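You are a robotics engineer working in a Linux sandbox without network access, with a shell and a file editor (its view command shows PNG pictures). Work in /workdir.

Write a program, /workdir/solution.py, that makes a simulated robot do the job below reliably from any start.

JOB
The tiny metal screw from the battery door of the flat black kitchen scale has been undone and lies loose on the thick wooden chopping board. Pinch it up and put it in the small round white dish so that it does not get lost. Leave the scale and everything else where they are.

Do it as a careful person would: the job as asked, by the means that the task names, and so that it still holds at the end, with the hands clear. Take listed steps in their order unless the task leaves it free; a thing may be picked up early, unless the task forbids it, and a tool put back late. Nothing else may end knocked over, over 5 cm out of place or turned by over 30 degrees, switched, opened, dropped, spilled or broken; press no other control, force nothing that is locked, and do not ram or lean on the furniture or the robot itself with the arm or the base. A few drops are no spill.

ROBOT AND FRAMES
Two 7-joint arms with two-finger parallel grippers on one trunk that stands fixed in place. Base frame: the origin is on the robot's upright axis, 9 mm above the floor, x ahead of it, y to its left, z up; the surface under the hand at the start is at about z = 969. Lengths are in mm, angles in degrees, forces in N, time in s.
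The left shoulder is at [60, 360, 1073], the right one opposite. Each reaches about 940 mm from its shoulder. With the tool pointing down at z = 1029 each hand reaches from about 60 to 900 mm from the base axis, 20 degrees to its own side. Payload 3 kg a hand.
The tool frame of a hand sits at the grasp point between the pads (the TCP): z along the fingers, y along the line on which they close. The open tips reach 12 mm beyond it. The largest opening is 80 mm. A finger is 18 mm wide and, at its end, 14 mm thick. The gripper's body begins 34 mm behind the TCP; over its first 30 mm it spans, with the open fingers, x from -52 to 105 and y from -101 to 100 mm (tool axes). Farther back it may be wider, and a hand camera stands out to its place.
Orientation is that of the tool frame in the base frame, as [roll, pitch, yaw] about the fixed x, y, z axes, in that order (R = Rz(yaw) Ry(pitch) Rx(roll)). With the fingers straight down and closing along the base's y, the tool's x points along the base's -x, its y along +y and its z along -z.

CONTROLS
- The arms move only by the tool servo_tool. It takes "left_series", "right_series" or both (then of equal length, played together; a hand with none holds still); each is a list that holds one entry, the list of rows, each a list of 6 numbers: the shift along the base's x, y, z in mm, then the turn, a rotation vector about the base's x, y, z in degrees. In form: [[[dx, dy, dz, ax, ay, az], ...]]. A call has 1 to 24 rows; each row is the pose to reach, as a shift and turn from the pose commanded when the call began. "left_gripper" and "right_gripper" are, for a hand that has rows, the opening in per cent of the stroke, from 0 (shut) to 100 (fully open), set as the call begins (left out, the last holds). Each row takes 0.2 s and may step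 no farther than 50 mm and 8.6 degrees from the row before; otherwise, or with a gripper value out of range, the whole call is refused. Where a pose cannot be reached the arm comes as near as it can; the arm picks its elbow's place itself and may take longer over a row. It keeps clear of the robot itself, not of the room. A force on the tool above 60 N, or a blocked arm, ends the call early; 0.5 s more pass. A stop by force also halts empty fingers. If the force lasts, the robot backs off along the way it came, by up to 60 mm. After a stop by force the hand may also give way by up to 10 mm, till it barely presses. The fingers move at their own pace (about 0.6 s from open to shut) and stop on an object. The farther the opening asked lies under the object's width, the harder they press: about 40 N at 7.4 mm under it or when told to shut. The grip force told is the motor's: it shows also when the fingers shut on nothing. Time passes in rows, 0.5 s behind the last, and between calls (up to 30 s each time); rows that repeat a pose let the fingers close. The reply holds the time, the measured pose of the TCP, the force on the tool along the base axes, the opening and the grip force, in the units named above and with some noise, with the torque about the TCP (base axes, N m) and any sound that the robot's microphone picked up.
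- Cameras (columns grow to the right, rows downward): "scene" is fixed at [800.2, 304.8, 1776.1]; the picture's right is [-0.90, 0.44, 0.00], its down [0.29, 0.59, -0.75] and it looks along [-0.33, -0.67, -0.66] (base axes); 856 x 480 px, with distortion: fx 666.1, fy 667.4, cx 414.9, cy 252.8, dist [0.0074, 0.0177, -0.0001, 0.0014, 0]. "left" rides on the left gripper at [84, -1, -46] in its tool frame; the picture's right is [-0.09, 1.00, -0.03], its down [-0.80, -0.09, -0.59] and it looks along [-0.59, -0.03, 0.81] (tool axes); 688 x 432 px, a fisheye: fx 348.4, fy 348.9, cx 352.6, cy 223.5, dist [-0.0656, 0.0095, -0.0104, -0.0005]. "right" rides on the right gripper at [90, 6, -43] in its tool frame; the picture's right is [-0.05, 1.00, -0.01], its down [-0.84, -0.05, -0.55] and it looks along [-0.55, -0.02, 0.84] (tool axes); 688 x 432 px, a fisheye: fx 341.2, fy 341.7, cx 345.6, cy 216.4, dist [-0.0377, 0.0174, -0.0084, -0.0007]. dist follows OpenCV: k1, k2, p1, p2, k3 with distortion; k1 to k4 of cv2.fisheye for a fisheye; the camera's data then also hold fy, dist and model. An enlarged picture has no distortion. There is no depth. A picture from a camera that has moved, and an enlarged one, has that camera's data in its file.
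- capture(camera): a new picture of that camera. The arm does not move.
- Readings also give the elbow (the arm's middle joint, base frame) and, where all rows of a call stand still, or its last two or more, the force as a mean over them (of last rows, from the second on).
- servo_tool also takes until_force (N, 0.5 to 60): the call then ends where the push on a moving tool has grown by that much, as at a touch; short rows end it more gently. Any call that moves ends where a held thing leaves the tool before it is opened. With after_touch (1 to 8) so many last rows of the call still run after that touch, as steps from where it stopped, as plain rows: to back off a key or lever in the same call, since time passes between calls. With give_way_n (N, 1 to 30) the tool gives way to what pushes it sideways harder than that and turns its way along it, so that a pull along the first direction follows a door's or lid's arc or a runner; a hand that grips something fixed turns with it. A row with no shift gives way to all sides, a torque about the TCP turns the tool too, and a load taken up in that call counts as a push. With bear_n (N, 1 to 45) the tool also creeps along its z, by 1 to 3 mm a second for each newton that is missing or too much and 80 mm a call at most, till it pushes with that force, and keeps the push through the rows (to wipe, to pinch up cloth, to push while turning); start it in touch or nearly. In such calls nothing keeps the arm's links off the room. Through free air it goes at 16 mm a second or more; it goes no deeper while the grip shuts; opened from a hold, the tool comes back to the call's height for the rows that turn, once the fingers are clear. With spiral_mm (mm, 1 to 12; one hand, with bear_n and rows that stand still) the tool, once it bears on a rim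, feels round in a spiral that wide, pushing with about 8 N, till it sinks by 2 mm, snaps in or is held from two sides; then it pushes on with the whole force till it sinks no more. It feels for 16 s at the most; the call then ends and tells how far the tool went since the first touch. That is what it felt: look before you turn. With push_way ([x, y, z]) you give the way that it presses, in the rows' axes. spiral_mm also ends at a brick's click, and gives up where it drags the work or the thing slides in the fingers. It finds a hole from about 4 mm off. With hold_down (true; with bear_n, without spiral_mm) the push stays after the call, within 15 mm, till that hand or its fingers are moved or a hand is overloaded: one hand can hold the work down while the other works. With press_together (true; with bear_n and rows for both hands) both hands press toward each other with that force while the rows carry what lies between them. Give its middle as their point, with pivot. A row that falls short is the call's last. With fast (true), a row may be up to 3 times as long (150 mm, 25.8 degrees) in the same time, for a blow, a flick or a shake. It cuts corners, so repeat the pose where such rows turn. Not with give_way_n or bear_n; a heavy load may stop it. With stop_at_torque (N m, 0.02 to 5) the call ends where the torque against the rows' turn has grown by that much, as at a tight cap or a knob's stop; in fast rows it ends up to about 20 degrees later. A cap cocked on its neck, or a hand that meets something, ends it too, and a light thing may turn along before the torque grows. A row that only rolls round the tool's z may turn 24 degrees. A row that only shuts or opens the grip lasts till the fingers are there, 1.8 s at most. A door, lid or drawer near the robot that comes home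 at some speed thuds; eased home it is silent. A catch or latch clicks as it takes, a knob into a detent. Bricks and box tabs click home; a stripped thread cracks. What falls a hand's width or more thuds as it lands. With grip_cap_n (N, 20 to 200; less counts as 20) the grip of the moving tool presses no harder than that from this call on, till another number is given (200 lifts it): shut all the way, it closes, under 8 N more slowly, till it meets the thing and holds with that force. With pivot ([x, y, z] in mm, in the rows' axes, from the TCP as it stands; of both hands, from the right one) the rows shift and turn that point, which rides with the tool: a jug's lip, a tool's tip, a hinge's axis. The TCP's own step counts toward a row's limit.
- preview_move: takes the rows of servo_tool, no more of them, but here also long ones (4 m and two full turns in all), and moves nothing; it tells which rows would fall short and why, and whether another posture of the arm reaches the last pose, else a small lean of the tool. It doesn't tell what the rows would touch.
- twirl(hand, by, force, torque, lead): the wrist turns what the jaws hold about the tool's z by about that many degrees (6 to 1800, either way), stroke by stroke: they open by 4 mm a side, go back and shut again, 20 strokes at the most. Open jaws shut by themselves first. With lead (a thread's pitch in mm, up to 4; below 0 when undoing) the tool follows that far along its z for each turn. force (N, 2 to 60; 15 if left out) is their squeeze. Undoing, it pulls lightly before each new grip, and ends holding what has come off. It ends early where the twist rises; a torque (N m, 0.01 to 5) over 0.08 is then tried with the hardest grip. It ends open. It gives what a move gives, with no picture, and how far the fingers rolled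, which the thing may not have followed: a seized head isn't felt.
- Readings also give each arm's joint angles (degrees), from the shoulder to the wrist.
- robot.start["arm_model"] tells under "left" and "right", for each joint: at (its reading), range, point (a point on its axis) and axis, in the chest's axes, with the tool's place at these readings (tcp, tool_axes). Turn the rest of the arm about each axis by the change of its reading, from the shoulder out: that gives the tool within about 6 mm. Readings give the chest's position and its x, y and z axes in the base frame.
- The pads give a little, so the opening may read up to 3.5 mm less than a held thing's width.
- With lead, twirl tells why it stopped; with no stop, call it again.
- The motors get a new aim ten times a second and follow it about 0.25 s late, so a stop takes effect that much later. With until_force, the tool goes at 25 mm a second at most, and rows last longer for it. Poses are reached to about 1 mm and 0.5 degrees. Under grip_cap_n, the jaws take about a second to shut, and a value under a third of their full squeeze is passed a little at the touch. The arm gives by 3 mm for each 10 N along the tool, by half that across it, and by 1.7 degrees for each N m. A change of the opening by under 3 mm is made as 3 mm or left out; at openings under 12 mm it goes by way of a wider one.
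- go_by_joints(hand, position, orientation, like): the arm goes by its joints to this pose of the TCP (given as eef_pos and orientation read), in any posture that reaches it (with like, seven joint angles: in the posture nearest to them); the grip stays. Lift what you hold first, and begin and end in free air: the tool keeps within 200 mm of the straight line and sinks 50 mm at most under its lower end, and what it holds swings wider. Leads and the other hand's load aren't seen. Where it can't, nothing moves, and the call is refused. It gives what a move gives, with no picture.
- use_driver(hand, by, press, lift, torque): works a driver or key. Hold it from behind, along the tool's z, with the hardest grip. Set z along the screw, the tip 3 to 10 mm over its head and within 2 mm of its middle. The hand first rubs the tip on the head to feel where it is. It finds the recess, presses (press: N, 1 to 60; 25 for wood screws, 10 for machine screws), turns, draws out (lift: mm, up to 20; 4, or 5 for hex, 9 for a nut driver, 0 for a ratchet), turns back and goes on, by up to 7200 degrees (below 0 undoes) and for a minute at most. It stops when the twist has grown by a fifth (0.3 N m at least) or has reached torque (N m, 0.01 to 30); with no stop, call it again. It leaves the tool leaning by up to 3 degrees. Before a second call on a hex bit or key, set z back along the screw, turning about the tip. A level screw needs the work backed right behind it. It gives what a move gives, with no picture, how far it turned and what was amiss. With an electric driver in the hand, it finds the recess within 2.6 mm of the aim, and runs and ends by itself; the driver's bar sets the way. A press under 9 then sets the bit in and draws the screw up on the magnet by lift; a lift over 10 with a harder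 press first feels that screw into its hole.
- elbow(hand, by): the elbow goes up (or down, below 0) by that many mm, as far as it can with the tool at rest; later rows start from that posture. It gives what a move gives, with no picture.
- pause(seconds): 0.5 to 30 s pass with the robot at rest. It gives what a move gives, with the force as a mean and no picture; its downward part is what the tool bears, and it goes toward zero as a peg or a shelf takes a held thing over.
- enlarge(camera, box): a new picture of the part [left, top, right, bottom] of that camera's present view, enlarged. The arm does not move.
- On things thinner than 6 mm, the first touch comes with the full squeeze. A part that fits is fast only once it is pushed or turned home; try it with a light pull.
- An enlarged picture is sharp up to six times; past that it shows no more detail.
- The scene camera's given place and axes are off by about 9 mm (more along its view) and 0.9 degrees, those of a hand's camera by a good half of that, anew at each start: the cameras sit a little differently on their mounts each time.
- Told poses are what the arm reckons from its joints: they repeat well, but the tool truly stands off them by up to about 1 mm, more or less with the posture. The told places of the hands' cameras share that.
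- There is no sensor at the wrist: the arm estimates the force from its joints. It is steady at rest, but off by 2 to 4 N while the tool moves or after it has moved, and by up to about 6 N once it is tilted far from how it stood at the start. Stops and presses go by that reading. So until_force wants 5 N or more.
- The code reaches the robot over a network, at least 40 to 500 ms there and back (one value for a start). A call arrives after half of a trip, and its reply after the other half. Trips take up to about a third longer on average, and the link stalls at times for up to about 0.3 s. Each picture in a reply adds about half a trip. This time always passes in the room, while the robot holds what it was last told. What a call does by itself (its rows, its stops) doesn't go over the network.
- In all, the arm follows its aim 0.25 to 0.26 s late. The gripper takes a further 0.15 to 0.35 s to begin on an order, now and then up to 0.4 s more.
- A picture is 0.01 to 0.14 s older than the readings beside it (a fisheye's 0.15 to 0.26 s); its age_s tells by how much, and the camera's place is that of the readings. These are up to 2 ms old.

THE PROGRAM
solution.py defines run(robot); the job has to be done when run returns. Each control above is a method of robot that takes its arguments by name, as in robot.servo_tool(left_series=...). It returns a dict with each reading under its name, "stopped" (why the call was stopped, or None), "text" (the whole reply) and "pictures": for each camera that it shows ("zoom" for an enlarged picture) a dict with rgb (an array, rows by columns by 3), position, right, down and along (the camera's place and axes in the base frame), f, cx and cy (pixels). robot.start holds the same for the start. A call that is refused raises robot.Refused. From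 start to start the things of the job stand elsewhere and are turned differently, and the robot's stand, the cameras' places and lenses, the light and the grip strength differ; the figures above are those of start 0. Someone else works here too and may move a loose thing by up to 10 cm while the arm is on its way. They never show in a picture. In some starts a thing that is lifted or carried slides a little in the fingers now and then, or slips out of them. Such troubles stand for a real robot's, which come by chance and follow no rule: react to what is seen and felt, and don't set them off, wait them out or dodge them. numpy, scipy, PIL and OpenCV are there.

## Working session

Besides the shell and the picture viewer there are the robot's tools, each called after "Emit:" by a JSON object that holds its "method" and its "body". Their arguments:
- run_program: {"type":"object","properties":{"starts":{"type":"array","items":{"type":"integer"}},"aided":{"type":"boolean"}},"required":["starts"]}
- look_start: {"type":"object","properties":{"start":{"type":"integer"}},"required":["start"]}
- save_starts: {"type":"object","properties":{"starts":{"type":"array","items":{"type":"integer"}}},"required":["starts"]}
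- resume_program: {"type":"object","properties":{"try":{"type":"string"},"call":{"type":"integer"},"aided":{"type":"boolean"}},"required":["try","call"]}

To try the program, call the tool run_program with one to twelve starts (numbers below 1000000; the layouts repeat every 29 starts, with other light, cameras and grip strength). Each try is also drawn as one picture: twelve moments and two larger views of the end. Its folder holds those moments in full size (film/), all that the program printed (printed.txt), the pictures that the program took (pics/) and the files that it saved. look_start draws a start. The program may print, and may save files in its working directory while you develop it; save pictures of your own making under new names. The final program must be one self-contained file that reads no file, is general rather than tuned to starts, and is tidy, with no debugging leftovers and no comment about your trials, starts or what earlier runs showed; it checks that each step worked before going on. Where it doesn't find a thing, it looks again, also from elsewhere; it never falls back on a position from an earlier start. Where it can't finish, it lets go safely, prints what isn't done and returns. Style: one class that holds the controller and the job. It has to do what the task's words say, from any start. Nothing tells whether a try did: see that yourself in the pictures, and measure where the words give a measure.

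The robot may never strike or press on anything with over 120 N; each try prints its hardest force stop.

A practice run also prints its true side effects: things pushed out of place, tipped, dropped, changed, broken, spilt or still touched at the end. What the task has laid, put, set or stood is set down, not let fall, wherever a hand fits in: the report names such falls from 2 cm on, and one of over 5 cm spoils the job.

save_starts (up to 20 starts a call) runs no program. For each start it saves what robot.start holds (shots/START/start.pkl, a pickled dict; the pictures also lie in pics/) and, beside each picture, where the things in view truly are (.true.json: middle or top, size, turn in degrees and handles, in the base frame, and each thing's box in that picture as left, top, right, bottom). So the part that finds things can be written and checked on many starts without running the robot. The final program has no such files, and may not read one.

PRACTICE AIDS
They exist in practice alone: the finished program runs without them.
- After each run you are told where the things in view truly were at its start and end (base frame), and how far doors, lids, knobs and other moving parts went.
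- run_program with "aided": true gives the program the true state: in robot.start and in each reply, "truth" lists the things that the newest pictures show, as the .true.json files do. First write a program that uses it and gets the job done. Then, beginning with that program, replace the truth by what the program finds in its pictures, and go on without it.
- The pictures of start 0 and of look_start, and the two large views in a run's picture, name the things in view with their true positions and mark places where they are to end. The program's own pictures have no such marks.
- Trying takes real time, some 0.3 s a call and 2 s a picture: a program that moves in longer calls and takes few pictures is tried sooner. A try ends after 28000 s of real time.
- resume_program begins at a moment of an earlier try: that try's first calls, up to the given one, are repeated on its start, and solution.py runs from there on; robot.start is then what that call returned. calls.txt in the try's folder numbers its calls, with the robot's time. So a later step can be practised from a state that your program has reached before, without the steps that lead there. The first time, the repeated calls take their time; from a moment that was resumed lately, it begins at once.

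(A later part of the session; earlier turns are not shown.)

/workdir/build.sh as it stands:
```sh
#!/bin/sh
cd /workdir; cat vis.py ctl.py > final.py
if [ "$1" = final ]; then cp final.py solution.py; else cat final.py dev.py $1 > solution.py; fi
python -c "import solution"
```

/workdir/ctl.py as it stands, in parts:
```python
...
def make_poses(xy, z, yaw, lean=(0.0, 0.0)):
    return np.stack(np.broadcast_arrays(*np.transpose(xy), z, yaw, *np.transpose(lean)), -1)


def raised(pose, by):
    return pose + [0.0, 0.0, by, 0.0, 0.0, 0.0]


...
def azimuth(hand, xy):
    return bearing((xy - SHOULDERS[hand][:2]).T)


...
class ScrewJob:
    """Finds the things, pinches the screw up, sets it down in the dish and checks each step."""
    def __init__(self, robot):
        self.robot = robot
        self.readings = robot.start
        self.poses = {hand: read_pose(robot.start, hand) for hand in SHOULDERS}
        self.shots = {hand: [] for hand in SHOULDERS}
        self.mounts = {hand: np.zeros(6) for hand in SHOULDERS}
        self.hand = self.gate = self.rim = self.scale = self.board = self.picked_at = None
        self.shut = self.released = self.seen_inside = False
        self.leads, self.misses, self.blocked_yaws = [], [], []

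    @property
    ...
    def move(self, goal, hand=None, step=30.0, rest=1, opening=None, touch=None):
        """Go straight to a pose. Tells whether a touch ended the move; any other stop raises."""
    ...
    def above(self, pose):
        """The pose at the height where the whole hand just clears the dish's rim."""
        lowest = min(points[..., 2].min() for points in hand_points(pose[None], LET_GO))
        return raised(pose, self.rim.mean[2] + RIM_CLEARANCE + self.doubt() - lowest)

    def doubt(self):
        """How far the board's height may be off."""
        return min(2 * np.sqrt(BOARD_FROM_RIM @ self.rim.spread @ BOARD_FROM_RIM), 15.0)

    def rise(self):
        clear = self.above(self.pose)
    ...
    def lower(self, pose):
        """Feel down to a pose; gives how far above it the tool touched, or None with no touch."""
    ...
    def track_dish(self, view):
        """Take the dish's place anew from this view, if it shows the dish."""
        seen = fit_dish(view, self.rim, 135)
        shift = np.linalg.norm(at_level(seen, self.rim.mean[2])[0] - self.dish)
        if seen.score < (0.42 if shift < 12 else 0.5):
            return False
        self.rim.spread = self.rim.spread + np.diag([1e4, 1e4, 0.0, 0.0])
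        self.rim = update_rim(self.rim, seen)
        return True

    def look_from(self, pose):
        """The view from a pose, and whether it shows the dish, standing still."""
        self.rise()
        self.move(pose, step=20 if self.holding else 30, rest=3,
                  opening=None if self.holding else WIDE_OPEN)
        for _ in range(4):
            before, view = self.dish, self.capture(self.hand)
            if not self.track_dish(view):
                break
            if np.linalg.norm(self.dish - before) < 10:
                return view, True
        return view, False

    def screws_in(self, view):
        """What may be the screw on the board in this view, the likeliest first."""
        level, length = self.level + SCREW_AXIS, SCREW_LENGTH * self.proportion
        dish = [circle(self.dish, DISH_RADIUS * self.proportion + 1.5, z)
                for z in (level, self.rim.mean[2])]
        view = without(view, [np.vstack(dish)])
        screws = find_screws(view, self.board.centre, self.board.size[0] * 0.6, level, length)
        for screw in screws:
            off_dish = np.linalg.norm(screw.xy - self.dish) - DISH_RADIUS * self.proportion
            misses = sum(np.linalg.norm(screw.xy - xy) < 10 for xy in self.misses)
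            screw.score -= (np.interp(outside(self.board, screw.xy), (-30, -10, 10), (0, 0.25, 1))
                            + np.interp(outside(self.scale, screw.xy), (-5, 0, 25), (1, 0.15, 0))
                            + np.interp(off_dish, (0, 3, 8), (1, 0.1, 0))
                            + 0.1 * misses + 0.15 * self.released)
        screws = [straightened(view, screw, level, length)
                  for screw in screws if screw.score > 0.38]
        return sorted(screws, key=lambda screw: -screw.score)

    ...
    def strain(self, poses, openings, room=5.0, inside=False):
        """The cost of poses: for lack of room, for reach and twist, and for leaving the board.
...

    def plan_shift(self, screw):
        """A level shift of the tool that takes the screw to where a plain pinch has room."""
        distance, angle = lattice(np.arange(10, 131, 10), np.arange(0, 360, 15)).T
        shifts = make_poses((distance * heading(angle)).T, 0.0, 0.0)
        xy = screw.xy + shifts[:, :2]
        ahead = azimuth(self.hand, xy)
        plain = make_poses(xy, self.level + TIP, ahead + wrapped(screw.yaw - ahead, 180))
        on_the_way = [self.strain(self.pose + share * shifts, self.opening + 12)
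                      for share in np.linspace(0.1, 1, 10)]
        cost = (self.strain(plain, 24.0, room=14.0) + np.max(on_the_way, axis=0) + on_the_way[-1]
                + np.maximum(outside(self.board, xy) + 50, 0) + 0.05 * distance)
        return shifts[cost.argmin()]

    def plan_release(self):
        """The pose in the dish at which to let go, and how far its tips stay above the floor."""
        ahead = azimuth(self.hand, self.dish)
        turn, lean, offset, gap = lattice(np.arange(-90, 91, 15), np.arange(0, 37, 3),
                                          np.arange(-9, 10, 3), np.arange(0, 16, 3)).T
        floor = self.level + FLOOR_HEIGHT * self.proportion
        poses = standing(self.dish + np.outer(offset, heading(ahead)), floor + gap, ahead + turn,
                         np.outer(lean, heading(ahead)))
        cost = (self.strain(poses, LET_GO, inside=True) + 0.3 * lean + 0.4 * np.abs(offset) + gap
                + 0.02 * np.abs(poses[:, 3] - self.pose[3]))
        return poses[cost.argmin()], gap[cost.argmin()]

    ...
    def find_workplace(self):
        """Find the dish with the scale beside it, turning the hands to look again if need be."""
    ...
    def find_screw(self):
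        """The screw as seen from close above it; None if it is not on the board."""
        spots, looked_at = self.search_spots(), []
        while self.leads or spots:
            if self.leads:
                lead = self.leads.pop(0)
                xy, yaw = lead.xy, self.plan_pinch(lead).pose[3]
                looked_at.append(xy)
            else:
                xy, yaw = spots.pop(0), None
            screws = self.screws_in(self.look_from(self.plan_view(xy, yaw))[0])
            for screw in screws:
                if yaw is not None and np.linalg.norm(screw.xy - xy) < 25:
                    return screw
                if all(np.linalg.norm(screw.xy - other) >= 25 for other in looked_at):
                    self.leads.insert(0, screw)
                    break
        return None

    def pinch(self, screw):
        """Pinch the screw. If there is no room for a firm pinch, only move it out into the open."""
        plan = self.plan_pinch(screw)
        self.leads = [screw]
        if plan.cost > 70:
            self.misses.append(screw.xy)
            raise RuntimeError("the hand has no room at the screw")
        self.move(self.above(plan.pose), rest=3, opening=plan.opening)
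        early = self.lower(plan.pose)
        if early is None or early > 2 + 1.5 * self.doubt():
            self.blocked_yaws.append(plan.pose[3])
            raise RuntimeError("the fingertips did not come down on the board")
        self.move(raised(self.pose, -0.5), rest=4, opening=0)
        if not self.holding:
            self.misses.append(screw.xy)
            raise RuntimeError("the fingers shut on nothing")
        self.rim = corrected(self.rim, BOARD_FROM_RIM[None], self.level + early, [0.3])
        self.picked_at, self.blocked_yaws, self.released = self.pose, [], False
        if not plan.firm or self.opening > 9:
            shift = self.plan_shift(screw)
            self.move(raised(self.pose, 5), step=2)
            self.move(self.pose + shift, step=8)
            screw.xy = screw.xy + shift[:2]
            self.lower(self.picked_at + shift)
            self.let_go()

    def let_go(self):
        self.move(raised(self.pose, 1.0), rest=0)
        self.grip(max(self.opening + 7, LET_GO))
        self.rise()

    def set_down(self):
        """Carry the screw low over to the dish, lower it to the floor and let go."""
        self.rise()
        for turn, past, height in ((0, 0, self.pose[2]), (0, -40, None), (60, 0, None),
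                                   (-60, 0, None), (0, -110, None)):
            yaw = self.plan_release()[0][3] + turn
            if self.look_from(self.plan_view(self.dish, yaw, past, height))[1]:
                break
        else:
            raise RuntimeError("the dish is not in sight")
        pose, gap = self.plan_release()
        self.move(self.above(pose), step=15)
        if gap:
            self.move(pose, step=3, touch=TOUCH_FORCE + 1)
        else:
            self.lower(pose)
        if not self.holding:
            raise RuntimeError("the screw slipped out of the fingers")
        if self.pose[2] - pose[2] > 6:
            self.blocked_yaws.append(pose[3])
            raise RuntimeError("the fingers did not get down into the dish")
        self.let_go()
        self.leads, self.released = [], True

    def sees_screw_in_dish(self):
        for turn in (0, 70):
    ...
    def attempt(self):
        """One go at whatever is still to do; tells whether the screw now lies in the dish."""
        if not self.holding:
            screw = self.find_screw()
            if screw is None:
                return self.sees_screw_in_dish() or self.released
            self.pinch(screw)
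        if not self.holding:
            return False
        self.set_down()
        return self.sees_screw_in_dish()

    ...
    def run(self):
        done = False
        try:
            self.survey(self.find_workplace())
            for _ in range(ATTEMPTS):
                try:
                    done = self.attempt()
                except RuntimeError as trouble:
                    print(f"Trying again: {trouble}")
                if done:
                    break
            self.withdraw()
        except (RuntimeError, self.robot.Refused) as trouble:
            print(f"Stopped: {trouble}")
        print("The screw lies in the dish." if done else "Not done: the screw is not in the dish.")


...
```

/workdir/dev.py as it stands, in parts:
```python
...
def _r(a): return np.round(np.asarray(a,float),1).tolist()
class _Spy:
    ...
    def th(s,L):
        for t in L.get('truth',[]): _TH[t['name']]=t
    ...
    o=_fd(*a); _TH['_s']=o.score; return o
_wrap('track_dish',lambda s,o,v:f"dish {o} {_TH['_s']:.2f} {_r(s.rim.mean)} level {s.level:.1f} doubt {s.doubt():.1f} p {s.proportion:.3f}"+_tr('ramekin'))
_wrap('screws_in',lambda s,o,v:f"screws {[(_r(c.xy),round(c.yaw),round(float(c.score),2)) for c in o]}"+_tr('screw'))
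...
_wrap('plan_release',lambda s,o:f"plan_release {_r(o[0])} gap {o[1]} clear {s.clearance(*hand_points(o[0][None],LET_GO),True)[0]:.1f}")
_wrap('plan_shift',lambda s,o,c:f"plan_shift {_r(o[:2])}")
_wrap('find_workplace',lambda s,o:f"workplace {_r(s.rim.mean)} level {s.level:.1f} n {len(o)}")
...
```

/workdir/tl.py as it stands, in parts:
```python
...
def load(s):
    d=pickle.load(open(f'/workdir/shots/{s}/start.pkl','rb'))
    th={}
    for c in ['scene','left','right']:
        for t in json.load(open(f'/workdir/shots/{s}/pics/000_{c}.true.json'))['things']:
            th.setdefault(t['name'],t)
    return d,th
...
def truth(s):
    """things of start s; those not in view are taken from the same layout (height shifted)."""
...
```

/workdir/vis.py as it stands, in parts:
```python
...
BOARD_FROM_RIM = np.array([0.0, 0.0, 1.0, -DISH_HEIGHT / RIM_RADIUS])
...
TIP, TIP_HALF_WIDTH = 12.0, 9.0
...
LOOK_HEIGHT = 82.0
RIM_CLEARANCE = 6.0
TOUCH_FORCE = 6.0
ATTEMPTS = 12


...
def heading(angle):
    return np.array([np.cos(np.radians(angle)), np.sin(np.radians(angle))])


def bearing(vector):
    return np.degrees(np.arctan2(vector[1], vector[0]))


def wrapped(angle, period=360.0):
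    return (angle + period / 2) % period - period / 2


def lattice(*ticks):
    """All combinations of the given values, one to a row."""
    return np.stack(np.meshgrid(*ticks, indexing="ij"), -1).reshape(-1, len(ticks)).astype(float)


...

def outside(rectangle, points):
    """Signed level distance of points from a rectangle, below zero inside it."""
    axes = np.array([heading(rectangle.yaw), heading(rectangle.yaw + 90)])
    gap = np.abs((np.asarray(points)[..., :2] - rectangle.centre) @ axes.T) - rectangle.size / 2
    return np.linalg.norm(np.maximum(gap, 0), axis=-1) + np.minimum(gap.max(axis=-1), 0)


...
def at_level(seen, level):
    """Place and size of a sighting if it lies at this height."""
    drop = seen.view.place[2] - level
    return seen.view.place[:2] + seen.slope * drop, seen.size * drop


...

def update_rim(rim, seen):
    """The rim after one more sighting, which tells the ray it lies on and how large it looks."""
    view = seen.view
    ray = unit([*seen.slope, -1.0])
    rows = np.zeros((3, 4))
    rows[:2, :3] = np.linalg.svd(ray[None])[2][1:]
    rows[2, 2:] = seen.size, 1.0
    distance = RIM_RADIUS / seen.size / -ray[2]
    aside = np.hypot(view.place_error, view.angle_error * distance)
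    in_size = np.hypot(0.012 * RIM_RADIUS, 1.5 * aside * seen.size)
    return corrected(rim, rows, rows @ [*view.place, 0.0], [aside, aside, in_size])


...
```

```bash
cd /workdir && python sm.py runs/010_start{0,16} runs/011_start{18,19,2,23,24,26,9} | grep -o "R([^)]*)>[^ ]*" | tr '\n' ' '; cat t3.py
```

```text
R(y-8 ln0 gap0.0 clear4.1)>-0.4 R(y4 ln0 gap0.0 clear4.7)>0.20 R(y14 ln0 gap0.0 clear4.9)>0.14 R(y24 ln0 gap0.0 clear4.7)>-0.0 R(y10 ln0 gap0.0 clear3.7)>0.29 R(y29 ln0 gap0.0 clear6.4)>-0.0 R(y-17 ln0 gap0.0 clear4.6)>0.03 R(y-2 ln0 gap0.0 clear4.2)>0.10 R(y76 ln0 gap0.0 clear5.1)>-0.0 from tl import *; from vis import *; import time,sys
from multiprocessing import Pool
cv2.setNumThreads(1)
def f(s):
    d,_=load(s); th=truth(s); D=np.array(th['ramekin']['centre']); zr=th['ramekin']['foot_top_z'][1]
    hz=min(d['left_eef_pos'][2],d['right_eef_pos'][2]); t0=time.time()
    V=[as_view(d['pictures'][c],*((7,0.9) if c=='scene' else (4,0.5))) for c in ('scene','left','right')]
    rims=[];sc=[]
    for v in V:
        lo,hi=v.place[2]-(v.place[2]-np.array([hz-380,hz-120]))*[1.12,.89]
        rims+=find_rims(v,(560,0),620,lo,hi); sc+=find_scales(v,(560,0),800,hz-270)
    rim,g=match_rims(rims,sc)
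    if rim is None: print(s,'none'); return [np.nan]*12
    for o in g: o.view.place[:2]+=rim.mean[:2]-at_level(o,rim.mean[2])[0]
    k=scale_beside(rim,sc); p=rim.mean[3]/RIM_RADIUS
    b=find_board([o.view for o in g],rim.mean[2]-DISH_HEIGHT*p,rim.mean[:2],k,p)
    K=th['kitchen scale']; 
    if 'chopping board' in th: B=np.array(th['chopping board']['centre'][:2])
    else: B=np.array(K['centre'][:2])+heading(K['yaw'])*104*K['size'][0]/161+heading(K['yaw']+90)*5
    e=b.centre-B
    return [s,np.linalg.norm(rim.mean[:2]-D[:2]),rim.mean[2]-zr,p/(K['size'][1]/199),len(g),np.linalg.norm(k.centre-K['centre'][:2]),wrapped(k.yaw-K['yaw']-90,180),e@heading(K['yaw']),e@heading(K['yaw']-90),wrapped(b.yaw-K['yaw'],180),b.size[0]/(K['size'][1]/199*434),time.time()-t0]
if __name__=='__main__':
    with Pool(2) as p: out=np.array(p.map(f,range(100)))
    np.set_printoptions(precision=2,suppress=True,linewidth=150)
    print('s dxy dz prop n kxy kyaw bu bn byaw bsize t');print(np.nanpercentile(out,[0,5,25,50,75,95,100],axis=0))
    print(out[(out[:,1]>20)|(abs(out[:,2])>15)|(out[:,5]>20)|(abs(out[:,6])>5)|(np.hypot(out[:,7],out[:,8])>25)|(abs(out[:,9])>4)])
```

```bash
cd /workdir && python - <<'E'
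import re
v=open('vis.py').read(); c=open('ctl.py').read()
def rep(s,a,b):
    assert s.count(a)==1,(s.count(a),a); return s.replace(a,b)
v=rep(v,'''def update_rim(rim, seen):
    """The rim after one more sighting, which tells the ray it lies on and how large it looks."""
    view = seen.view
''','''def update_rim(rim, seen, drift=0.0):
    """The rim after one more sighting, which tells the ray it lies on and how large it looks.

    The drift is how far the dish may have been slid since it was last seen.
    """
    view = seen.view
    rim = Record(mean=rim.mean, spread=rim.spread + np.diag([drift, drift, 0, 0]) ** 2)
''')
v=rep(v,'RIM_CLEARANCE = 6.0','RIM_CLEARANCE = 4.0')
v=rep(v,'ATTEMPTS = 12\n','ATTEMPTS, SEARCHES = 12, 3\n')
c=rep(c,'''        self.leads, self.misses, self.blocked_yaws = [], [], []
''','''        self.leads, self.misses, self.blocked_yaws, self.deep_spots = [], [], [], []
        self.vain_searches = 0
        self.doubt = 12.0  # how far the board's height may be off
''')
c=rep(c,'self.shut = self.released = self.seen_inside = False','self.shut = self.released = False')
c=rep(c,'''    def doubt(self):
        """How far the board's height may be off."""
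        return min(2 * np.sqrt(BOARD_FROM_RIM @ self.rim.spread @ BOARD_FROM_RIM), 15.0)

''','')
c=c.replace('self.doubt()','self.doubt')
a=c.index('        shift = np.linalg.norm(at_level(seen, self.rim.mean[2])[0] - self.dish)'); b=c.index('    def look_from')
c=c[:a]+'''        for drift, least in ((1.5, 0.42), (100.0, 0.52)):
            rim = update_rim(self.rim, seen, drift)
            if seen.score > least and rim.misfit < 10:
                self.rim = rim
                return True
        return False

'''+c[b:]
c=rep(c,'''            screw.score -= (np.interp(outside(self.board, screw.xy), (-30, -10, 10), (0, 0.25, 1))
''','''            off_board = outside(self.board, screw.xy) - 12 * self.vain_searches
            screw.score -= (np.interp(off_board, (-30, -10, 10), (0, 0.25, 1))
''')
c=rep(c,'for screw in screws if screw.score > 0.38]','for screw in screws if screw.score > 0.38 - 0.06 * self.vain_searches]')
a=c.index('    def plan_shift'); b=c.index('    def plan_release')
c=c[:a]+'''    def plan_shift(self, screw):
        """The pose in which to lay the screw down again so that a plain pinch has room."""
        start = self.pose
        distance, angle, turn = lattice(np.arange(0, 121, 12), np.arange(0, 360, 20),
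                                        np.arange(-60, 61, 20)).T
        xy = start[:2] + (distance * heading(angle)).T
        lean = np.linalg.norm(start[4:]) * heading(bearing(start[4:]) + turn).T
        poses = make_poses(xy, start[2], start[3] + turn, lean)
        ahead = azimuth(self.hand, xy)
        yaw = ahead + wrapped(screw.yaw + turn - ahead, 180)
        plain = [self.strain(make_poses(xy, self.level + TIP, yaw + skew), 30.0, room=12.0)
                 + 0.15 * abs(skew) for skew in (-20, 0, 20)]
        on_the_way = [self.strain(start + share * (poses - start), self.opening + 8)
                      for share in np.linspace(0.1, 1, 7)]
        cost = (np.minimum(np.min(plain, axis=0), 40) + 3 * np.max(on_the_way, axis=0)
                + 3 * on_the_way[-1] + 4 * np.maximum(outside(self.board, xy) + 50, 0)
                + 0.05 * distance + 0.03 * np.abs(turn))
        return poses[cost.argmin()]

'''+c[b:]
c=rep(c,'''        self.picked_at, self.blocked_yaws, self.released = self.pose, [], False
''','''        self.picked_at, self.doubt, self.blocked_yaws, self.released = self.pose, 0.5, [], False
''')
c=rep(c,'''            shift = self.plan_shift(screw)
            self.move(raised(self.pose, 5), step=2)
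            self.move(self.pose + shift, step=8)
            screw.xy = screw.xy + shift[:2]
            self.lower(self.picked_at + shift)
            self.let_go()
''','''            self.lay_in_the_open(screw)

    def lay_in_the_open(self, screw):
        """Move the held screw just over the board to a place with room, and let go there."""
        pose = self.plan_shift(screw)
        self.move(raised(self.pose, 5), step=2)
        self.move(raised(pose, 5), step=8)
        self.leads = [Record(xy=pose[:2], yaw=screw.yaw + pose[3] - self.picked_at[3])]
        self.lower(pose)
        self.let_go()
''')
c=rep(c,'''            raise RuntimeError("the fingers did not get down into the dish")
''','''            raise RuntimeError("the fingers did not get down into the dish")
        if pose[2] - self.pose[2] > 2.5 and not count_near(self.dish, self.deep_spots, 5):
            self.deep_spots.append(self.dish)
            raise RuntimeError("the floor of the dish was not where it had been seen")
''')
c=rep(c,'''            misses = sum(np.linalg.norm(screw.xy - xy) < 10 for xy in self.misses)
''','')
c=rep(c,'+ 0.1 * misses + 0.15 * self.released)','+ 0.1 * count_near(screw.xy, self.misses, 10) + 0.15 * self.released)')
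c=rep(c,'if all(np.linalg.norm(screw.xy - other) >= 25 for other in looked_at):','if not count_near(screw.xy, looked_at, 25):')
v=rep(v,'''def outside(rectangle''','''def count_near(xy, places, distance):
    return sum(np.linalg.norm(xy - place) < distance for place in places)


def outside(rectangle''')
c=rep(c,'''            if screw is None:
                return''','''            if screw is None:
                self.vain_searches += 1
                return''')
c=rep(c,'''                if done:
''','''                if done or self.vain_searches == SEARCHES:
''')
open('vis.py','w').write(v); open('ctl.py','w').write(c)
d=open('dev.py').read()
d=d.replace('s.doubt():.1f','s.doubt:.1f').replace('''f"plan_shift {_r(o[:2])}"''','''f"plan_shift {_r((o-s.pose)[[0,1,3]])} edge {outside(s.board,o):.0f}"''')
open('dev.py','w').write(d)
E
./build.sh; cat > t5.py <<'E'
"""coarse finder with the real class on the saved starts (first look only)."""
from tl import *; from final import *; import time,sys
from multiprocessing import Pool
cv2.setNumThreads(1)
class R:
    def __init__(s,d): s.start=d
    def servo_tool(s,**k): raise KeyError
def f(s):
    d,_=load(s); th=truth(s); D=np.array(th['ramekin']['centre']); zr=th['ramekin']['foot_top_z']; t0=time.time()
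    j=ScrewJob(R(d))
    try: g=j.find_workplace()
    except KeyError: return [s]+[np.nan]*8
    K=th['kitchen scale']
    return [s,np.linalg.norm(j.dish-D[:2]),j.rim.mean[2]-zr[1],j.level-zr[0],j.proportion/(K['size'][1]/199),len(g),np.linalg.norm(j.scale.centre-K['centre'][:2]),wrapped(j.scale.yaw-K['yaw']-90,180),time.time()-t0]
if __name__=='__main__':
    with Pool(2) as p: out=np.array(p.map(f,eval(sys.argv[1])))
    np.set_printoptions(precision=2,suppress=True,linewidth=150)
    print('s dxy dz dlevel prop n kxy kyaw t');print(np.nanpercentile(out,[0,5,50,95,100],axis=0))
    print('none',out[np.isnan(out[:,1]),0]); print(out[(out[:,1]>20)|(abs(out[:,3])>10)|(out[:,6]>25)|(abs(out[:,7])>5)])
E
export OMP_NUM_THREADS=1 OPENBLAS_NUM_THREADS=1; time python t5.py 'range(100)'
```

```text
s dxy dz dlevel prop n kxy kyaw t
[[  0.     0.68 -12.98 -14.48   0.97   2.     0.43  -1.81   3.33]
 [  4.95   1.25  -6.48  -7.79   0.98   2.     1.41  -1.     3.39]
 [ 49.5    3.44  -0.53  -0.98   1.01   3.     4.66   0.01   3.77]
 [ 94.05   8.83   4.85   5.13   1.03   3.    21.5    1.12   4.06]
 [ 99.    27.1   15.58  16.78   1.04   3.    46.18   2.     4.25]]
none [8.]
[[  5.    27.1   15.58  16.78   0.97   2.    21.06   0.4    3.73]
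 [ 16.     6.03  -0.53  -0.8    1.     3.    25.43   0.6    3.83]
 [ 26.     2.44  -3.79  -5.12   1.01   3.    46.18   0.3    3.45]
 [ 31.     2.1   -5.66  -6.54   1.03   3.    29.21   0.4    3.89]
 [ 57.     3.17  -4.65  -6.21   1.03   3.    37.69   1.64   3.79]
 [ 89.    10.83 -12.98 -14.48   1.04   2.     5.11   0.4    3.59]
 [ 91.    15.53   9.72  10.49   0.98   2.     8.72   0.01   3.33]
 [ 98.     4.14   0.4    0.82   1.     3.    43.78   0.36   3.84]]
real	3m14.514s
user	6m2.671s
sys	0m7.785s
```

Emit:
{"method": "run_program", "body": {"starts": [5,89,91,8,7,10,12,13], "aided": true}}

```text
start 5: the program ran to its end; ended at 72 s after 27 calls; force stops 0; side effects: none; picture: runs/012_start5/film.png
truly, at the start (base frame, mm): screw middle [776.0, -179.0, 1034.0], turned 96.0 degrees; ramekin middle [839.0, -255.0, 1054.0], turned 20.0 degrees; kitchen scale middle [692.0, -327.0, 1040.0], turned 42.0 degrees
truly, at the end (base frame, mm): screw middle [846.0, -252.0, 1038.0], turned 109.0 degrees; ramekin middle [839.0, -255.0, 1054.0], turned 20.0 degrees; kitchen scale middle [692.0, -327.0, 1040.0], turned 42.0 degrees; oven mode dial middle [264.0, -461.0, 861.0], turned to 0.0 degrees (shut 0.0, open 270.0); kitchen scale tare button middle [787.0, -355.0, 1051.0], slid to -0.0 (shut 0.0, open 2.0); chopping board middle [765.0, -254.0, 1001.0], turned -138.0 degrees
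truly, parts that move: oven mode dial turns from 0 (shut) to 270 (open) degrees: 0 at the start, 0 to 0 on the way, 0 at the end; kitchen scale tare button slides from 0 (shut) to 2 (open) mm: -0 at the start, -0 to -0 on the way, -0 at the end; microwave start button slides from 0 (shut) to 2 (open) mm: -0 at the start, -0 to -0 on the way, -0 at the end; microwave time dial turns from 0 (shut) to 240 (open) degrees: 0 at the start, 0 to 0 on the way, 0 at the end; microwave stop button slides from 0 (shut) to 2 (open) mm: -0 at the start, -0 to -0 on the way, -0 at the end; toaster cancel button slides from 0 (shut) to 2 (open) mm: -0 at the start, -0 to -0 on the way, -0 at the end; toaster lever slides from 0 (shut) to 81 (open) mm: -0 at the start, -0 to -0 on the way, -0 at the end; microwave door turns from 0 (shut) to 100 (open) degrees: 0 at the start, 0 to 0 on the way, 0 at the end
The screw lies in the dish.

start 89: the program ran to its end; ended at 53 s after 23 calls; force stops 0; side effects: none; picture: runs/012_start89/film.png
truly, at the start (base frame, mm): screw middle [621.0, -253.0, 899.0], turned 40.0 degrees; ramekin middle [784.0, -238.0, 917.0], turned 107.0 degrees; kitchen scale middle [576.0, -373.0, 904.0], turned 49.0 degrees; kitchen scale tare button middle [660.0, -386.0, 914.0], slid to -0.0 (shut 0.0, open 2.0); chopping board middle [631.0, -302.0, 871.0], turned -131.0 degrees
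truly, at the end (base frame, mm): screw middle [783.0, -237.0, 903.0], turned 99.0 degrees; ramekin middle [785.0, -237.0, 917.0], turned 107.0 degrees; kitchen scale middle [576.0, -373.0, 904.0], turned 49.0 degrees; chopping board middle [631.0, -302.0, 871.0], turned -131.0 degrees; kitchen scale tare button middle [660.0, -386.0, 914.0], slid to -0.0 (shut 0.0, open 2.0); oven mode dial middle [281.0, -475.0, 749.0], turned to 0.0 degrees (shut 0.0, open 270.0)
truly, parts that move: kitchen scale tare button slides from 0 (shut) to 2 (open) mm: -0 at the start, -0 to -0 on the way, -0 at the end; oven mode dial turns from 0 (shut) to 270 (open) degrees: 0 at the start, 0 to 0 on the way, 0 at the end; microwave time dial turns from 0 (shut) to 240 (open) degrees: 0 at the start, 0 to 0 on the way, 0 at the end; microwave start button slides from 0 (shut) to 2 (open) mm: -0 at the start, -0 to -0 on the way, -0 at the end; microwave stop button slides from 0 (shut) to 2 (open) mm: -0 at the start, -0 to -0 on the way, -0 at the end; toaster lever slides from 0 (shut) to 70 (open) mm: -0 at the start, -0 to -0 on the way, -0 at the end; microwave door turns from 0 (shut) to 100 (open) degrees: 0 at the start, 0 to 0 on the way, 0 at the end; toaster browning dial turns from 0 (shut) to 250 (open) degrees: 100 at the start, 100 to 100 on the way, 100 at the end
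The screw lies in the dish.

start 91: the program ran to its end; ended at 56 s after 24 calls; force stops 0; side effects: none; picture: runs/012_start91/film.png
truly, at the start (base frame, mm): screw middle [576.0, 331.0, 1028.0], turned 128.0 degrees; ramekin middle [683.0, 337.0, 1049.0], turned -72.0 degrees; kitchen scale middle [645.0, 143.0, 1034.0], turned 86.0 degrees; kitchen scale tare button middle [733.0, 189.0, 1045.0], slid to -0.0 (shut 0.0, open 2.0); chopping board middle [647.0, 247.0, 995.0], turned -94.0 degrees
truly, at the end (base frame, mm): screw middle [686.0, 337.0, 1032.0], turned 89.0 degrees; ramekin middle [683.0, 337.0, 1049.0], turned -72.0 degrees; chopping board middle [647.0, 247.0, 995.0], turned -94.0 degrees; kitchen scale middle [645.0, 143.0, 1034.0], turned 86.0 degrees; kitchen scale tare button middle [733.0, 189.0, 1045.0], slid to -0.0 (shut 0.0, open 2.0)
truly, parts that move: kitchen scale tare button slides from 0 (shut) to 2 (open) mm: -0 at the start, -0 to -0 on the way, -0 at the end; microwave time dial turns from 0 (shut) to 240 (open) degrees: 0 at the start, 0 to 0 on the way, 0 at the end; microwave start button slides from 0 (shut) to 2 (open) mm: -0 at the start, -0 to -0 on the way, -0 at the end; microwave stop button slides from 0 (shut) to 2 (open) mm: -0 at the start, -0 to -0 on the way, -0 at the end; toaster cancel button slides from 0 (shut) to 2 (open) mm: -0 at the start, -0 to -0 on the way, -0 at the end; toaster lever slides from 0 (shut) to 81 (open) mm: -0 at the start, -0 to -0 on the way, -0 at the end; toaster browning dial turns from 0 (shut) to 250 (open) degrees: 100 at the start, 100 to 100 on the way, 100 at the end; salt mill button slides from 0 (shut) to 2 (open) mm: -0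 at the start, -0 to -0 on the way, -0 at the end
The screw lies in the dish.

start 8: the program ran to its end; ended at 118 s after 61 calls; force stops 0; side effects: none; picture: runs/012_start8/film.png
truly, at the start (base frame, mm): screw middle [750.0, -99.0, 1008.0], turned -139.0 degrees; ramekin middle [839.0, -68.0, 1028.0], turned 120.0 degrees; kitchen scale middle [716.0, -269.0, 1014.0], turned 50.0 degrees; kitchen scale tare button middle [812.0, -283.0, 1025.0], slid to -0.0 (shut 0.0, open 2.0); chopping board middle [778.0, -188.0, 976.0], turned -130.0 degrees
truly, at the end (base frame, mm): screw middle [919.0, -118.0, 1012.0], turned 16.0 degrees; ramekin middle [907.0, -114.0, 1028.0], turned 120.0 degrees; kitchen scale middle [716.0, -269.0, 1014.0], turned 50.0 degrees; chopping board middle [778.0, -188.0, 976.0], turned -130.0 degrees; kitchen scale tare button middle [812.0, -283.0, 1025.0], slid to -0.0 (shut 0.0, open 2.0); oven mode dial middle [324.0, -448.0, 838.0], turned to 0.0 degrees (shut 0.0, open 270.0)
truly, parts that move: kitchen scale tare button slides from 0 (shut) to 2 (open) mm: -0 at the start, -0 to -0 on the way, -0 at the end; oven mode dial turns from 0 (shut) to 270 (open) degrees: 0 at the start, 0 to 0 on the way, 0 at the end; microwave time dial turns from 0 (shut) to 240 (open) degrees: 0 at the start, 0 to 0 on the way, 0 at the end; microwave start button slides from 0 (shut) to 2 (open) mm: -0 at the start, -0 to -0 on the way, -0 at the end; microwave stop button slides from 0 (shut) to 2 (open) mm: -0 at the start, -0 to -0 on the way, -0 at the end; toaster cancel button slides from 0 (shut) to 2 (open) mm: -0 at the start, -0 to -0 on the way, -0 at the end; toaster lever slides from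 0 (shut) to 79 (open) mm: -0 at the start, -0 to -0 on the way, -0 at the end; microwave door turns from 0 (shut) to 100 (open) degrees: 0 at the start, 0 to 0 on the way, 0 at the end
The screw lies in the dish.

start 7: the program ran to its end; ended at 52 s after 24 calls; force stops 0; side effects: none; picture: runs/012_start7/film.png
truly, at the start (base frame, mm): screw middle [571.0, 255.0, 927.0], turned 142.0 degrees; ramekin middle [742.0, 314.0, 945.0], turned 76.0 degrees; kitchen scale middle [660.0, 119.0, 932.0], turned 91.0 degrees; kitchen scale tare button middle [734.0, 167.0, 942.0], slid to -0.0 (shut 0.0, open 2.0); chopping board middle [653.0, 211.0, 897.0], turned -89.0 degrees; microwave door middle [552.0, 738.0, 1000.0], turned to 0.0 degrees (shut 0.0, open 100.0); microwave stop button middle [698.0, 605.0, 1009.0], slid to -0.0 (shut 0.0, open 2.0); microwave start button middle [727.0, 581.0, 1009.0], slid to -0.0 (shut 0.0, open 2.0)
truly, at the end (base frame, mm): screw middle [741.0, 314.0, 930.0], turned 88.0 degrees; ramekin middle [742.0, 314.0, 945.0], turned 76.0 degrees; chopping board middle [653.0, 211.0, 897.0], turned -89.0 degrees; kitchen scale middle [660.0, 119.0, 932.0], turned 91.0 degrees; kitchen scale tare button middle [734.0, 167.0, 942.0], slid to -0.0 (shut 0.0, open 2.0); microwave stop button middle [698.0, 605.0, 1009.0], slid to -0.0 (shut 0.0, open 2.0); microwave time dial middle [708.0, 587.0, 939.0], turned to 0.0 degrees (shut 0.0, open 240.0); microwave start button middle [727.0, 581.0, 1009.0], slid to -0.0 (shut 0.0, open 2.0); microwave door middle [552.0, 738.0, 1000.0], turned to 0.0 degrees (shut 0.0, open 100.0)
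truly, parts that move: kitchen scale tare button slides from 0 (shut) to 2 (open) mm: -0 at the start, -0 to -0 on the way, -0 at the end; microwave door turns from 0 (shut) to 100 (open) degrees: 0 at the start, 0 to 0 on the way, 0 at the end; microwave stop button slides from 0 (shut) to 2 (open) mm: -0 at the start, -0 to -0 on the way, -0 at the end; microwave start button slides from 0 (shut) to 2 (open) mm: -0 at the start, -0 to -0 on the way, -0 at the end; microwave time dial turns from 0 (shut) to 240 (open) degrees: 0 at the start, 0 to 0 on the way, 0 at the end; toaster cancel button slides from 0 (shut) to 2 (open) mm: -0 at the start, -0 to -0 on the way, -0 at the end; salt mill button slides from 0 (shut) to 2 (open) mm: -0 at the start, -0 to -0 on the way, -0 at the end; toaster lever slides from 0 (shut) to 72 (open) mm: -0 at the start, -0 to -0 on the way, -0 at the end
The screw lies in the dish.

start 10: the program ran to its end; ended at 54 s after 24 calls; force stops 0; side effects: none; picture: runs/012_start10/film.png
truly, at the start (base frame, mm): screw middle [611.0, -286.0, 920.0], turned 57.0 degrees; ramekin middle [678.0, -196.0, 938.0], turned 126.0 degrees; kitchen scale middle [577.0, -444.0, 925.0], turned 50.0 degrees; kitchen scale tare button middle [663.0, -456.0, 934.0], slid to -0.0 (shut 0.0, open 2.0); chopping board middle [631.0, -370.0, 891.0], turned -130.0 degrees
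truly, at the end (base frame, mm): screw middle [677.0, -194.0, 923.0], turned 120.0 degrees; ramekin middle [678.0, -196.0, 938.0], turned 126.0 degrees; kitchen scale middle [577.0, -444.0, 925.0], turned 50.0 degrees; chopping board middle [631.0, -370.0, 891.0], turned -130.0 degrees; oven mode dial middle [277.0, -479.0, 767.0], turned to 0.0 degrees (shut 0.0, open 270.0); kitchen scale tare button middle [663.0, -456.0, 934.0], slid to -0.0 (shut 0.0, open 2.0)
truly, parts that move: kitchen scale tare button slides from 0 (shut) to 2 (open) mm: -0 at the start, -0 to -0 on the way, -0 at the end; oven mode dial turns from 0 (shut) to 270 (open) degrees: 0 at the start, 0 to 0 on the way, 0 at the end; microwave start button slides from 0 (shut) to 2 (open) mm: -0 at the start, -0 to -0 on the way, -0 at the end; microwave time dial turns from 0 (shut) to 240 (open) degrees: 0 at the start, 0 to 0 on the way, 0 at the end; salt mill button slides from 0 (shut) to 2 (open) mm: -0 at the start, -0 to -0 on the way, -0 at the end; microwave stop button slides from 0 (shut) to 2 (open) mm: -0 at the start, -0 to -0 on the way, -0 at the end; toaster lever slides from 0 (shut) to 72 (open) mm: -0 at the start, -0 to -0 on the way, -0 at the end; toaster browning dial turns from 0 (shut) to 250 (open) degrees: 100 at the start, 100 to 100 on the way, 100 at the end
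The screw lies in the dish.

start 12: the program ran to its end; ended at 59 s after 25 calls; force stops 0; side effects: none; picture: runs/012_start12/film.png
truly, at the start (base frame, mm): screw middle [682.0, -227.0, 1051.0], turned 114.0 degrees; ramekin middle [812.0, -173.0, 1072.0], turned -71.0 degrees; kitchen scale middle [608.0, -399.0, 1057.0], turned 48.0 degrees; kitchen scale tare button middle [706.0, -418.0, 1068.0], slid to -0.0 (shut 0.0, open 2.0); salt mill button middle [796.0, -626.0, 1168.0], slid to -0.0 (shut 0.0, open 2.0); chopping board middle [674.0, -319.0, 1018.0], turned -132.0 degrees; kitchen roll middle [881.0, -466.0, 1118.0], turned -108.0 degrees
truly, at the end (base frame, mm): screw middle [813.0, -172.0, 1055.0], turned 120.0 degrees; ramekin middle [812.0, -173.0, 1072.0], turned -71.0 degrees; kitchen scale middle [608.0, -399.0, 1057.0], turned 48.0 degrees; chopping board middle [674.0, -319.0, 1018.0], turned -132.0 degrees; kitchen scale tare button middle [706.0, -418.0, 1068.0], slid to -0.0 (shut 0.0, open 2.0); oven mode dial middle [225.0, -473.0, 877.0], turned to -0.0 degrees (shut 0.0, open 270.0)
truly, parts that move: kitchen scale tare button slides from 0 (shut) to 2 (open) mm: -0 at the start, -0 to -0 on the way, -0 at the end; salt mill button slides from 0 (shut) to 2 (open) mm: -0 at the start, -0 to -0 on the way, -0 at the end; oven mode dial turns from 0 (shut) to 270 (open) degrees: -0 at the start, -0 to -0 on the way, -0 at the end; toaster cancel button slides from 0 (shut) to 2 (open) mm: -0 at the start, -0 to -0 on the way, -0 at the end; microwave start button slides from 0 (shut) to 2 (open) mm: -0 at the start, -0 to -0 on the way, -0 at the end; microwave time dial turns from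 0 (shut) to 240 (open) degrees: 0 at the start, 0 to 0 on the way, 0 at the end; microwave stop button slides from 0 (shut) to 2 (open) mm: -0 at the start, -0 to -0 on the way, -0 at the end; toaster lever slides from 0 (shut) to 82 (open) mm: -0 at the start, -0 to -0 on the way, -0 at the end
The screw lies in the dish.

start 13: the program ran to its end; ended at 55 s after 24 calls; force stops 0; side effects: none; picture: runs/012_start13/film.png
truly, at the start (base frame, mm): screw middle [561.0, 331.0, 1016.0], turned 164.0 degrees; ramekin middle [714.0, 341.0, 1036.0], turned -64.0 degrees; kitchen scale middle [650.0, 167.0, 1022.0], turned 91.0 degrees; kitchen scale tare button middle [731.0, 219.0, 1032.0], slid to -0.0 (shut 0.0, open 2.0); chopping board middle [643.0, 268.0, 984.0], turned -89.0 degrees; microwave door middle [571.0, 803.0, 1096.0], turned to 0.0 degrees (shut 0.0, open 100.0)
truly, at the end (base frame, mm): screw middle [711.0, 342.0, 1020.0], turned 89.0 degrees; ramekin middle [714.0, 341.0, 1036.0], turned -64.0 degrees; chopping board middle [643.0, 268.0, 984.0], turned -89.0 degrees; kitchen scale middle [650.0, 167.0, 1022.0], turned 91.0 degrees; kitchen scale tare button middle [731.0, 219.0, 1032.0], slid to -0.0 (shut 0.0, open 2.0)
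truly, parts that move: kitchen scale tare button slides from 0 (shut) to 2 (open) mm: -0 at the start, -0 to -0 on the way, -0 at the end; microwave door turns from 0 (shut) to 100 (open) degrees: 0 at the start, 0 to 0 on the way, 0 at the end; microwave time dial turns from 0 (shut) to 240 (open) degrees: 0 at the start, 0 to 0 on the way, 0 at the end; microwave start button slides from 0 (shut) to 2 (open) mm: -0 at the start, -0 to -0 on the way, -0 at the end; microwave stop button slides from 0 (shut) to 2 (open) mm: -0 at the start, -0 to -0 on the way, -0 at the end; toaster cancel button slides from 0 (shut) to 2 (open) mm: -0 at the start, -0 to -0 on the way, -0 at the end; toaster lever slides from 0 (shut) to 79 (open) mm: -0 at the start, -0 to -0 on the way, -0 at the end; toaster browning dial turns from 0 (shut) to 250 (open) degrees: 100 at the start, 100 to 100 on the way, 100 at the end
The screw lies in the dish.
```

```bash
cd /workdir && python sm.py runs/012_*; grep -n "dish\|plan_rel\|lower\|!!" runs/012_start8/txt.txt | cut -c1-150
```

```text
012_start10 dz -2,-1 d.79/2 s.78/4 d.75/2 s.73/2 P(y-32 ln0 open22 cost-4 rel-0 clear6.5)>0.31 o2.0 d.66/2 R(y30 ln0 gap0.0 clear3.9)>0.24 o2.0 d.69/1 <in dish True>
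012_start12 dz 3,2 d.74/7 s.78/6 d.56/6 s.77/5 P(y23 ln0 open22 cost-5 rel-0 clear22.7)>-1.4 o2.4 d.74/2 R(y29 ln3 gap3.0 clear7.9) d.74/2 s d.60/2 <in dish True>
012_start13 dz -2,-1 d.64/1 s.73/2 d.58/1 s.76/1 P(y75 ln0 open22 cost-3 rel0 clear7.7)>1.13 o2.6 d.63/4 R(y-2 ln0 gap0.0 clear6.7)>0.29 o2.6 d.54/3 <in dish True>
012_start5 dz 16,17 d.79/25 s.75/22 dX.24/25 s.75/14,.73/126 P(y-15 ln0 open29 cost-2 rel-20 clear8.7)>-16. o6.2 d.66/4 R(y8 ln3 gap0.0 clear3.1)>-0.3 o5.9 d.78/2 s d.56/1 <in dish True>
012_start7 dz -0,-1 d.71/5 s.75/6 dX.34/5 s.78/2 P(y52 ln0 open22 cost-4 rel0 clear24.8)>0.77 o1.9 d.71/3 R(y-4 ln0 gap0.0 clear4.2)>-0.0 o1.9 d.59/2 <in dish True>
012_start8 dz -2,-7 d.66/4 s.72/4 dX.43/78 s.82/2,.47/195 P(y-18 ln0 open32 cost-1 rel30 clear4.9)>6.90 o2.7 R(y20 ln15 gap3.0 clear3.2) dX.28/83 R(y20 ln15 gap3.0 clear3.2) dX.27/83 R(y20 ln15 gap3.0 clear3.2) d.62/2 d.64/2 R(y16 ln33 gap12.0 clear3.6) d.43/5 s dX.26/5 s <in dish False> d.46/5 s d.45/5 s d.50/6 s dX.19/6 s dX.33/6 s d.46/6 s d.49/6 s d.50/4 s d.46/4 s d.46/1 s d.55/1 s dX.29/1 s <in dish False>
012_start89 dz -15,-15 d.76/11 s.82/7 d.43/7 s.75/2 P(y-50 ln0 open22 cost-4 rel0 clear9.4)>5.93 o2.1 d.68/2 R(y10 ln0 gap0.0 clear3.9)>0.27 o2.1 d.67/1 <in dish True>
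012_start91 dz 10,10 d.73/16 s.78/14 d.48/7 s.69/6 P(y32 ln0 open22 cost-4 rel0 clear5.2)>-1.7 o2.7 d.66/2 R(y-2 ln0 gap0.0 clear4.1)>0.00 o2.7 d.55/1 <in dish True>
6:dish True 0.66 [841.5, -71.2, 1045.5, 43.3] level 997.9 doubt 12.0 p 1.057 TRUE [839.0, -68.0, 1028.0] 120.0
12:dish False 0.43 [841.5, -71.2, 1045.5, 43.3] level 997.9 doubt 12.0 p 1.057 TRUE [907.0, -113.0, 1028.0] 120.0
18:lower 6.9044067048724855
21:plan_release [832.2, -72.6, 1025.9, 20.4, 14.1, 5.2] gap 3.0 clear 3.2
23:dish False 0.28 [835.1, -71.5, 1051.6, 42.6] level 1004.8 doubt 0.5 p 1.040 TRUE [907.0, -113.0, 1028.0] 120.0
24:plan_release [832.2, -72.6, 1025.9, 20.4, 14.1, 5.2] gap 3.0 clear 3.2
26:dish False 0.27 [835.1, -71.5, 1051.6, 42.6] level 1004.8 doubt 0.5 p 1.040 TRUE [907.0, -113.0, 1028.0] 120.0
27:plan_release [832.2, -72.6, 1025.9, 20.4, 14.1, 5.2] gap 3.0 clear 3.2
29:dish True 0.62 [905.5, -111.2, 1051.6, 42.7] level 1004.8 doubt 0.5 p 1.041 TRUE [907.0, -113.0, 1028.0] 120.0
30:dish True 0.64 [905.3, -112.3, 1051.7, 42.7] level 1004.8 doubt 0.5 p 1.042 TRUE [907.0, -113.0, 1028.0] 120.0
31:plan_release [904.8, -112.4, 1035.9, 16.3, 31.7, 9.3] gap 12.0 clear 3.6
38:dish True 0.43 [904.3, -110.3, 1051.3, 42.4] level 1004.8 doubt 0.5 p 1.033 TRUE [907.0, -114.0, 1028.0] 120.0
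41:dish False 0.26 [904.3, -110.3, 1051.3, 42.4] level 1004.8 doubt 0.5 p 1.033 TRUE [907.0, -114.0, 1028.0] 120.0
43:in dish False
45:dish True 0.46 [904.3, -110.3, 1051.1, 42.2] level 1004.7 doubt 0.5 p 1.029 TRUE [907.0, -114.0, 1028.0] 120.0
48:dish True 0.45 [903.8, -109.7, 1050.8, 42.0] level 1004.7 doubt 0.5 p 1.025 TRUE [907.0, -114.0, 1028.0] 120.0
51:dish True 0.50 [903.2, -110.0, 1050.7, 41.9] level 1004.7 doubt 0.5 p 1.021 TRUE [907.0, -114.0, 1028.0] 120.0
54:dish False 0.19 [903.2, -110.0, 1050.7, 41.9] level 1004.7 doubt 0.5 p 1.021 TRUE [907.0, -114.0, 1028.0] 120.0
57:dish False 0.33 [903.2, -110.0, 1050.7, 41.9] level 1004.7 doubt 0.5 p 1.021 TRUE [907.0, -114.0, 1028.0] 120.0
60:dish True 0.46 [903.6, -109.5, 1050.5, 41.7] level 1004.7 doubt 0.5 p 1.018 TRUE [907.0, -114.0, 1028.0] 120.0
63:dish True 0.49 [903.1, -109.7, 1050.4, 41.6] level 1004.7 doubt 0.5 p 1.015 TRUE [907.0, -114.0, 1028.0] 120.0
66:dish True 0.50 [903.8, -110.9, 1050.2, 41.5] level 1004.7 doubt 0.5 p 1.012 TRUE [907.0, -114.0, 1028.0] 120.0
69:dish True 0.46 [903.3, -112.2, 1050.2, 41.5] level 1004.7 doubt 0.5 p 1.012 TRUE [907.0, -114.0, 1028.0] 120.0
72:dish True 0.46 [906.3, -113.1, 1050.2, 41.4] level 1004.7 doubt 0.5 p 1.011 TRUE [907.0, -114.0, 1028.0] 120.0
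75:dish True 0.55 [906.3, -112.7, 1050.3, 41.6] level 1004.7 doubt 0.5 p 1.014 TRUE [907.0, -114.0, 1028.0] 120.0
78:dish False 0.29 [906.3, -112.7, 1050.3, 41.6] level 1004.7 doubt 0.5 p 1.014 TRUE [907.0, -114.0, 1028.0] 120.0
80:in dish False
```

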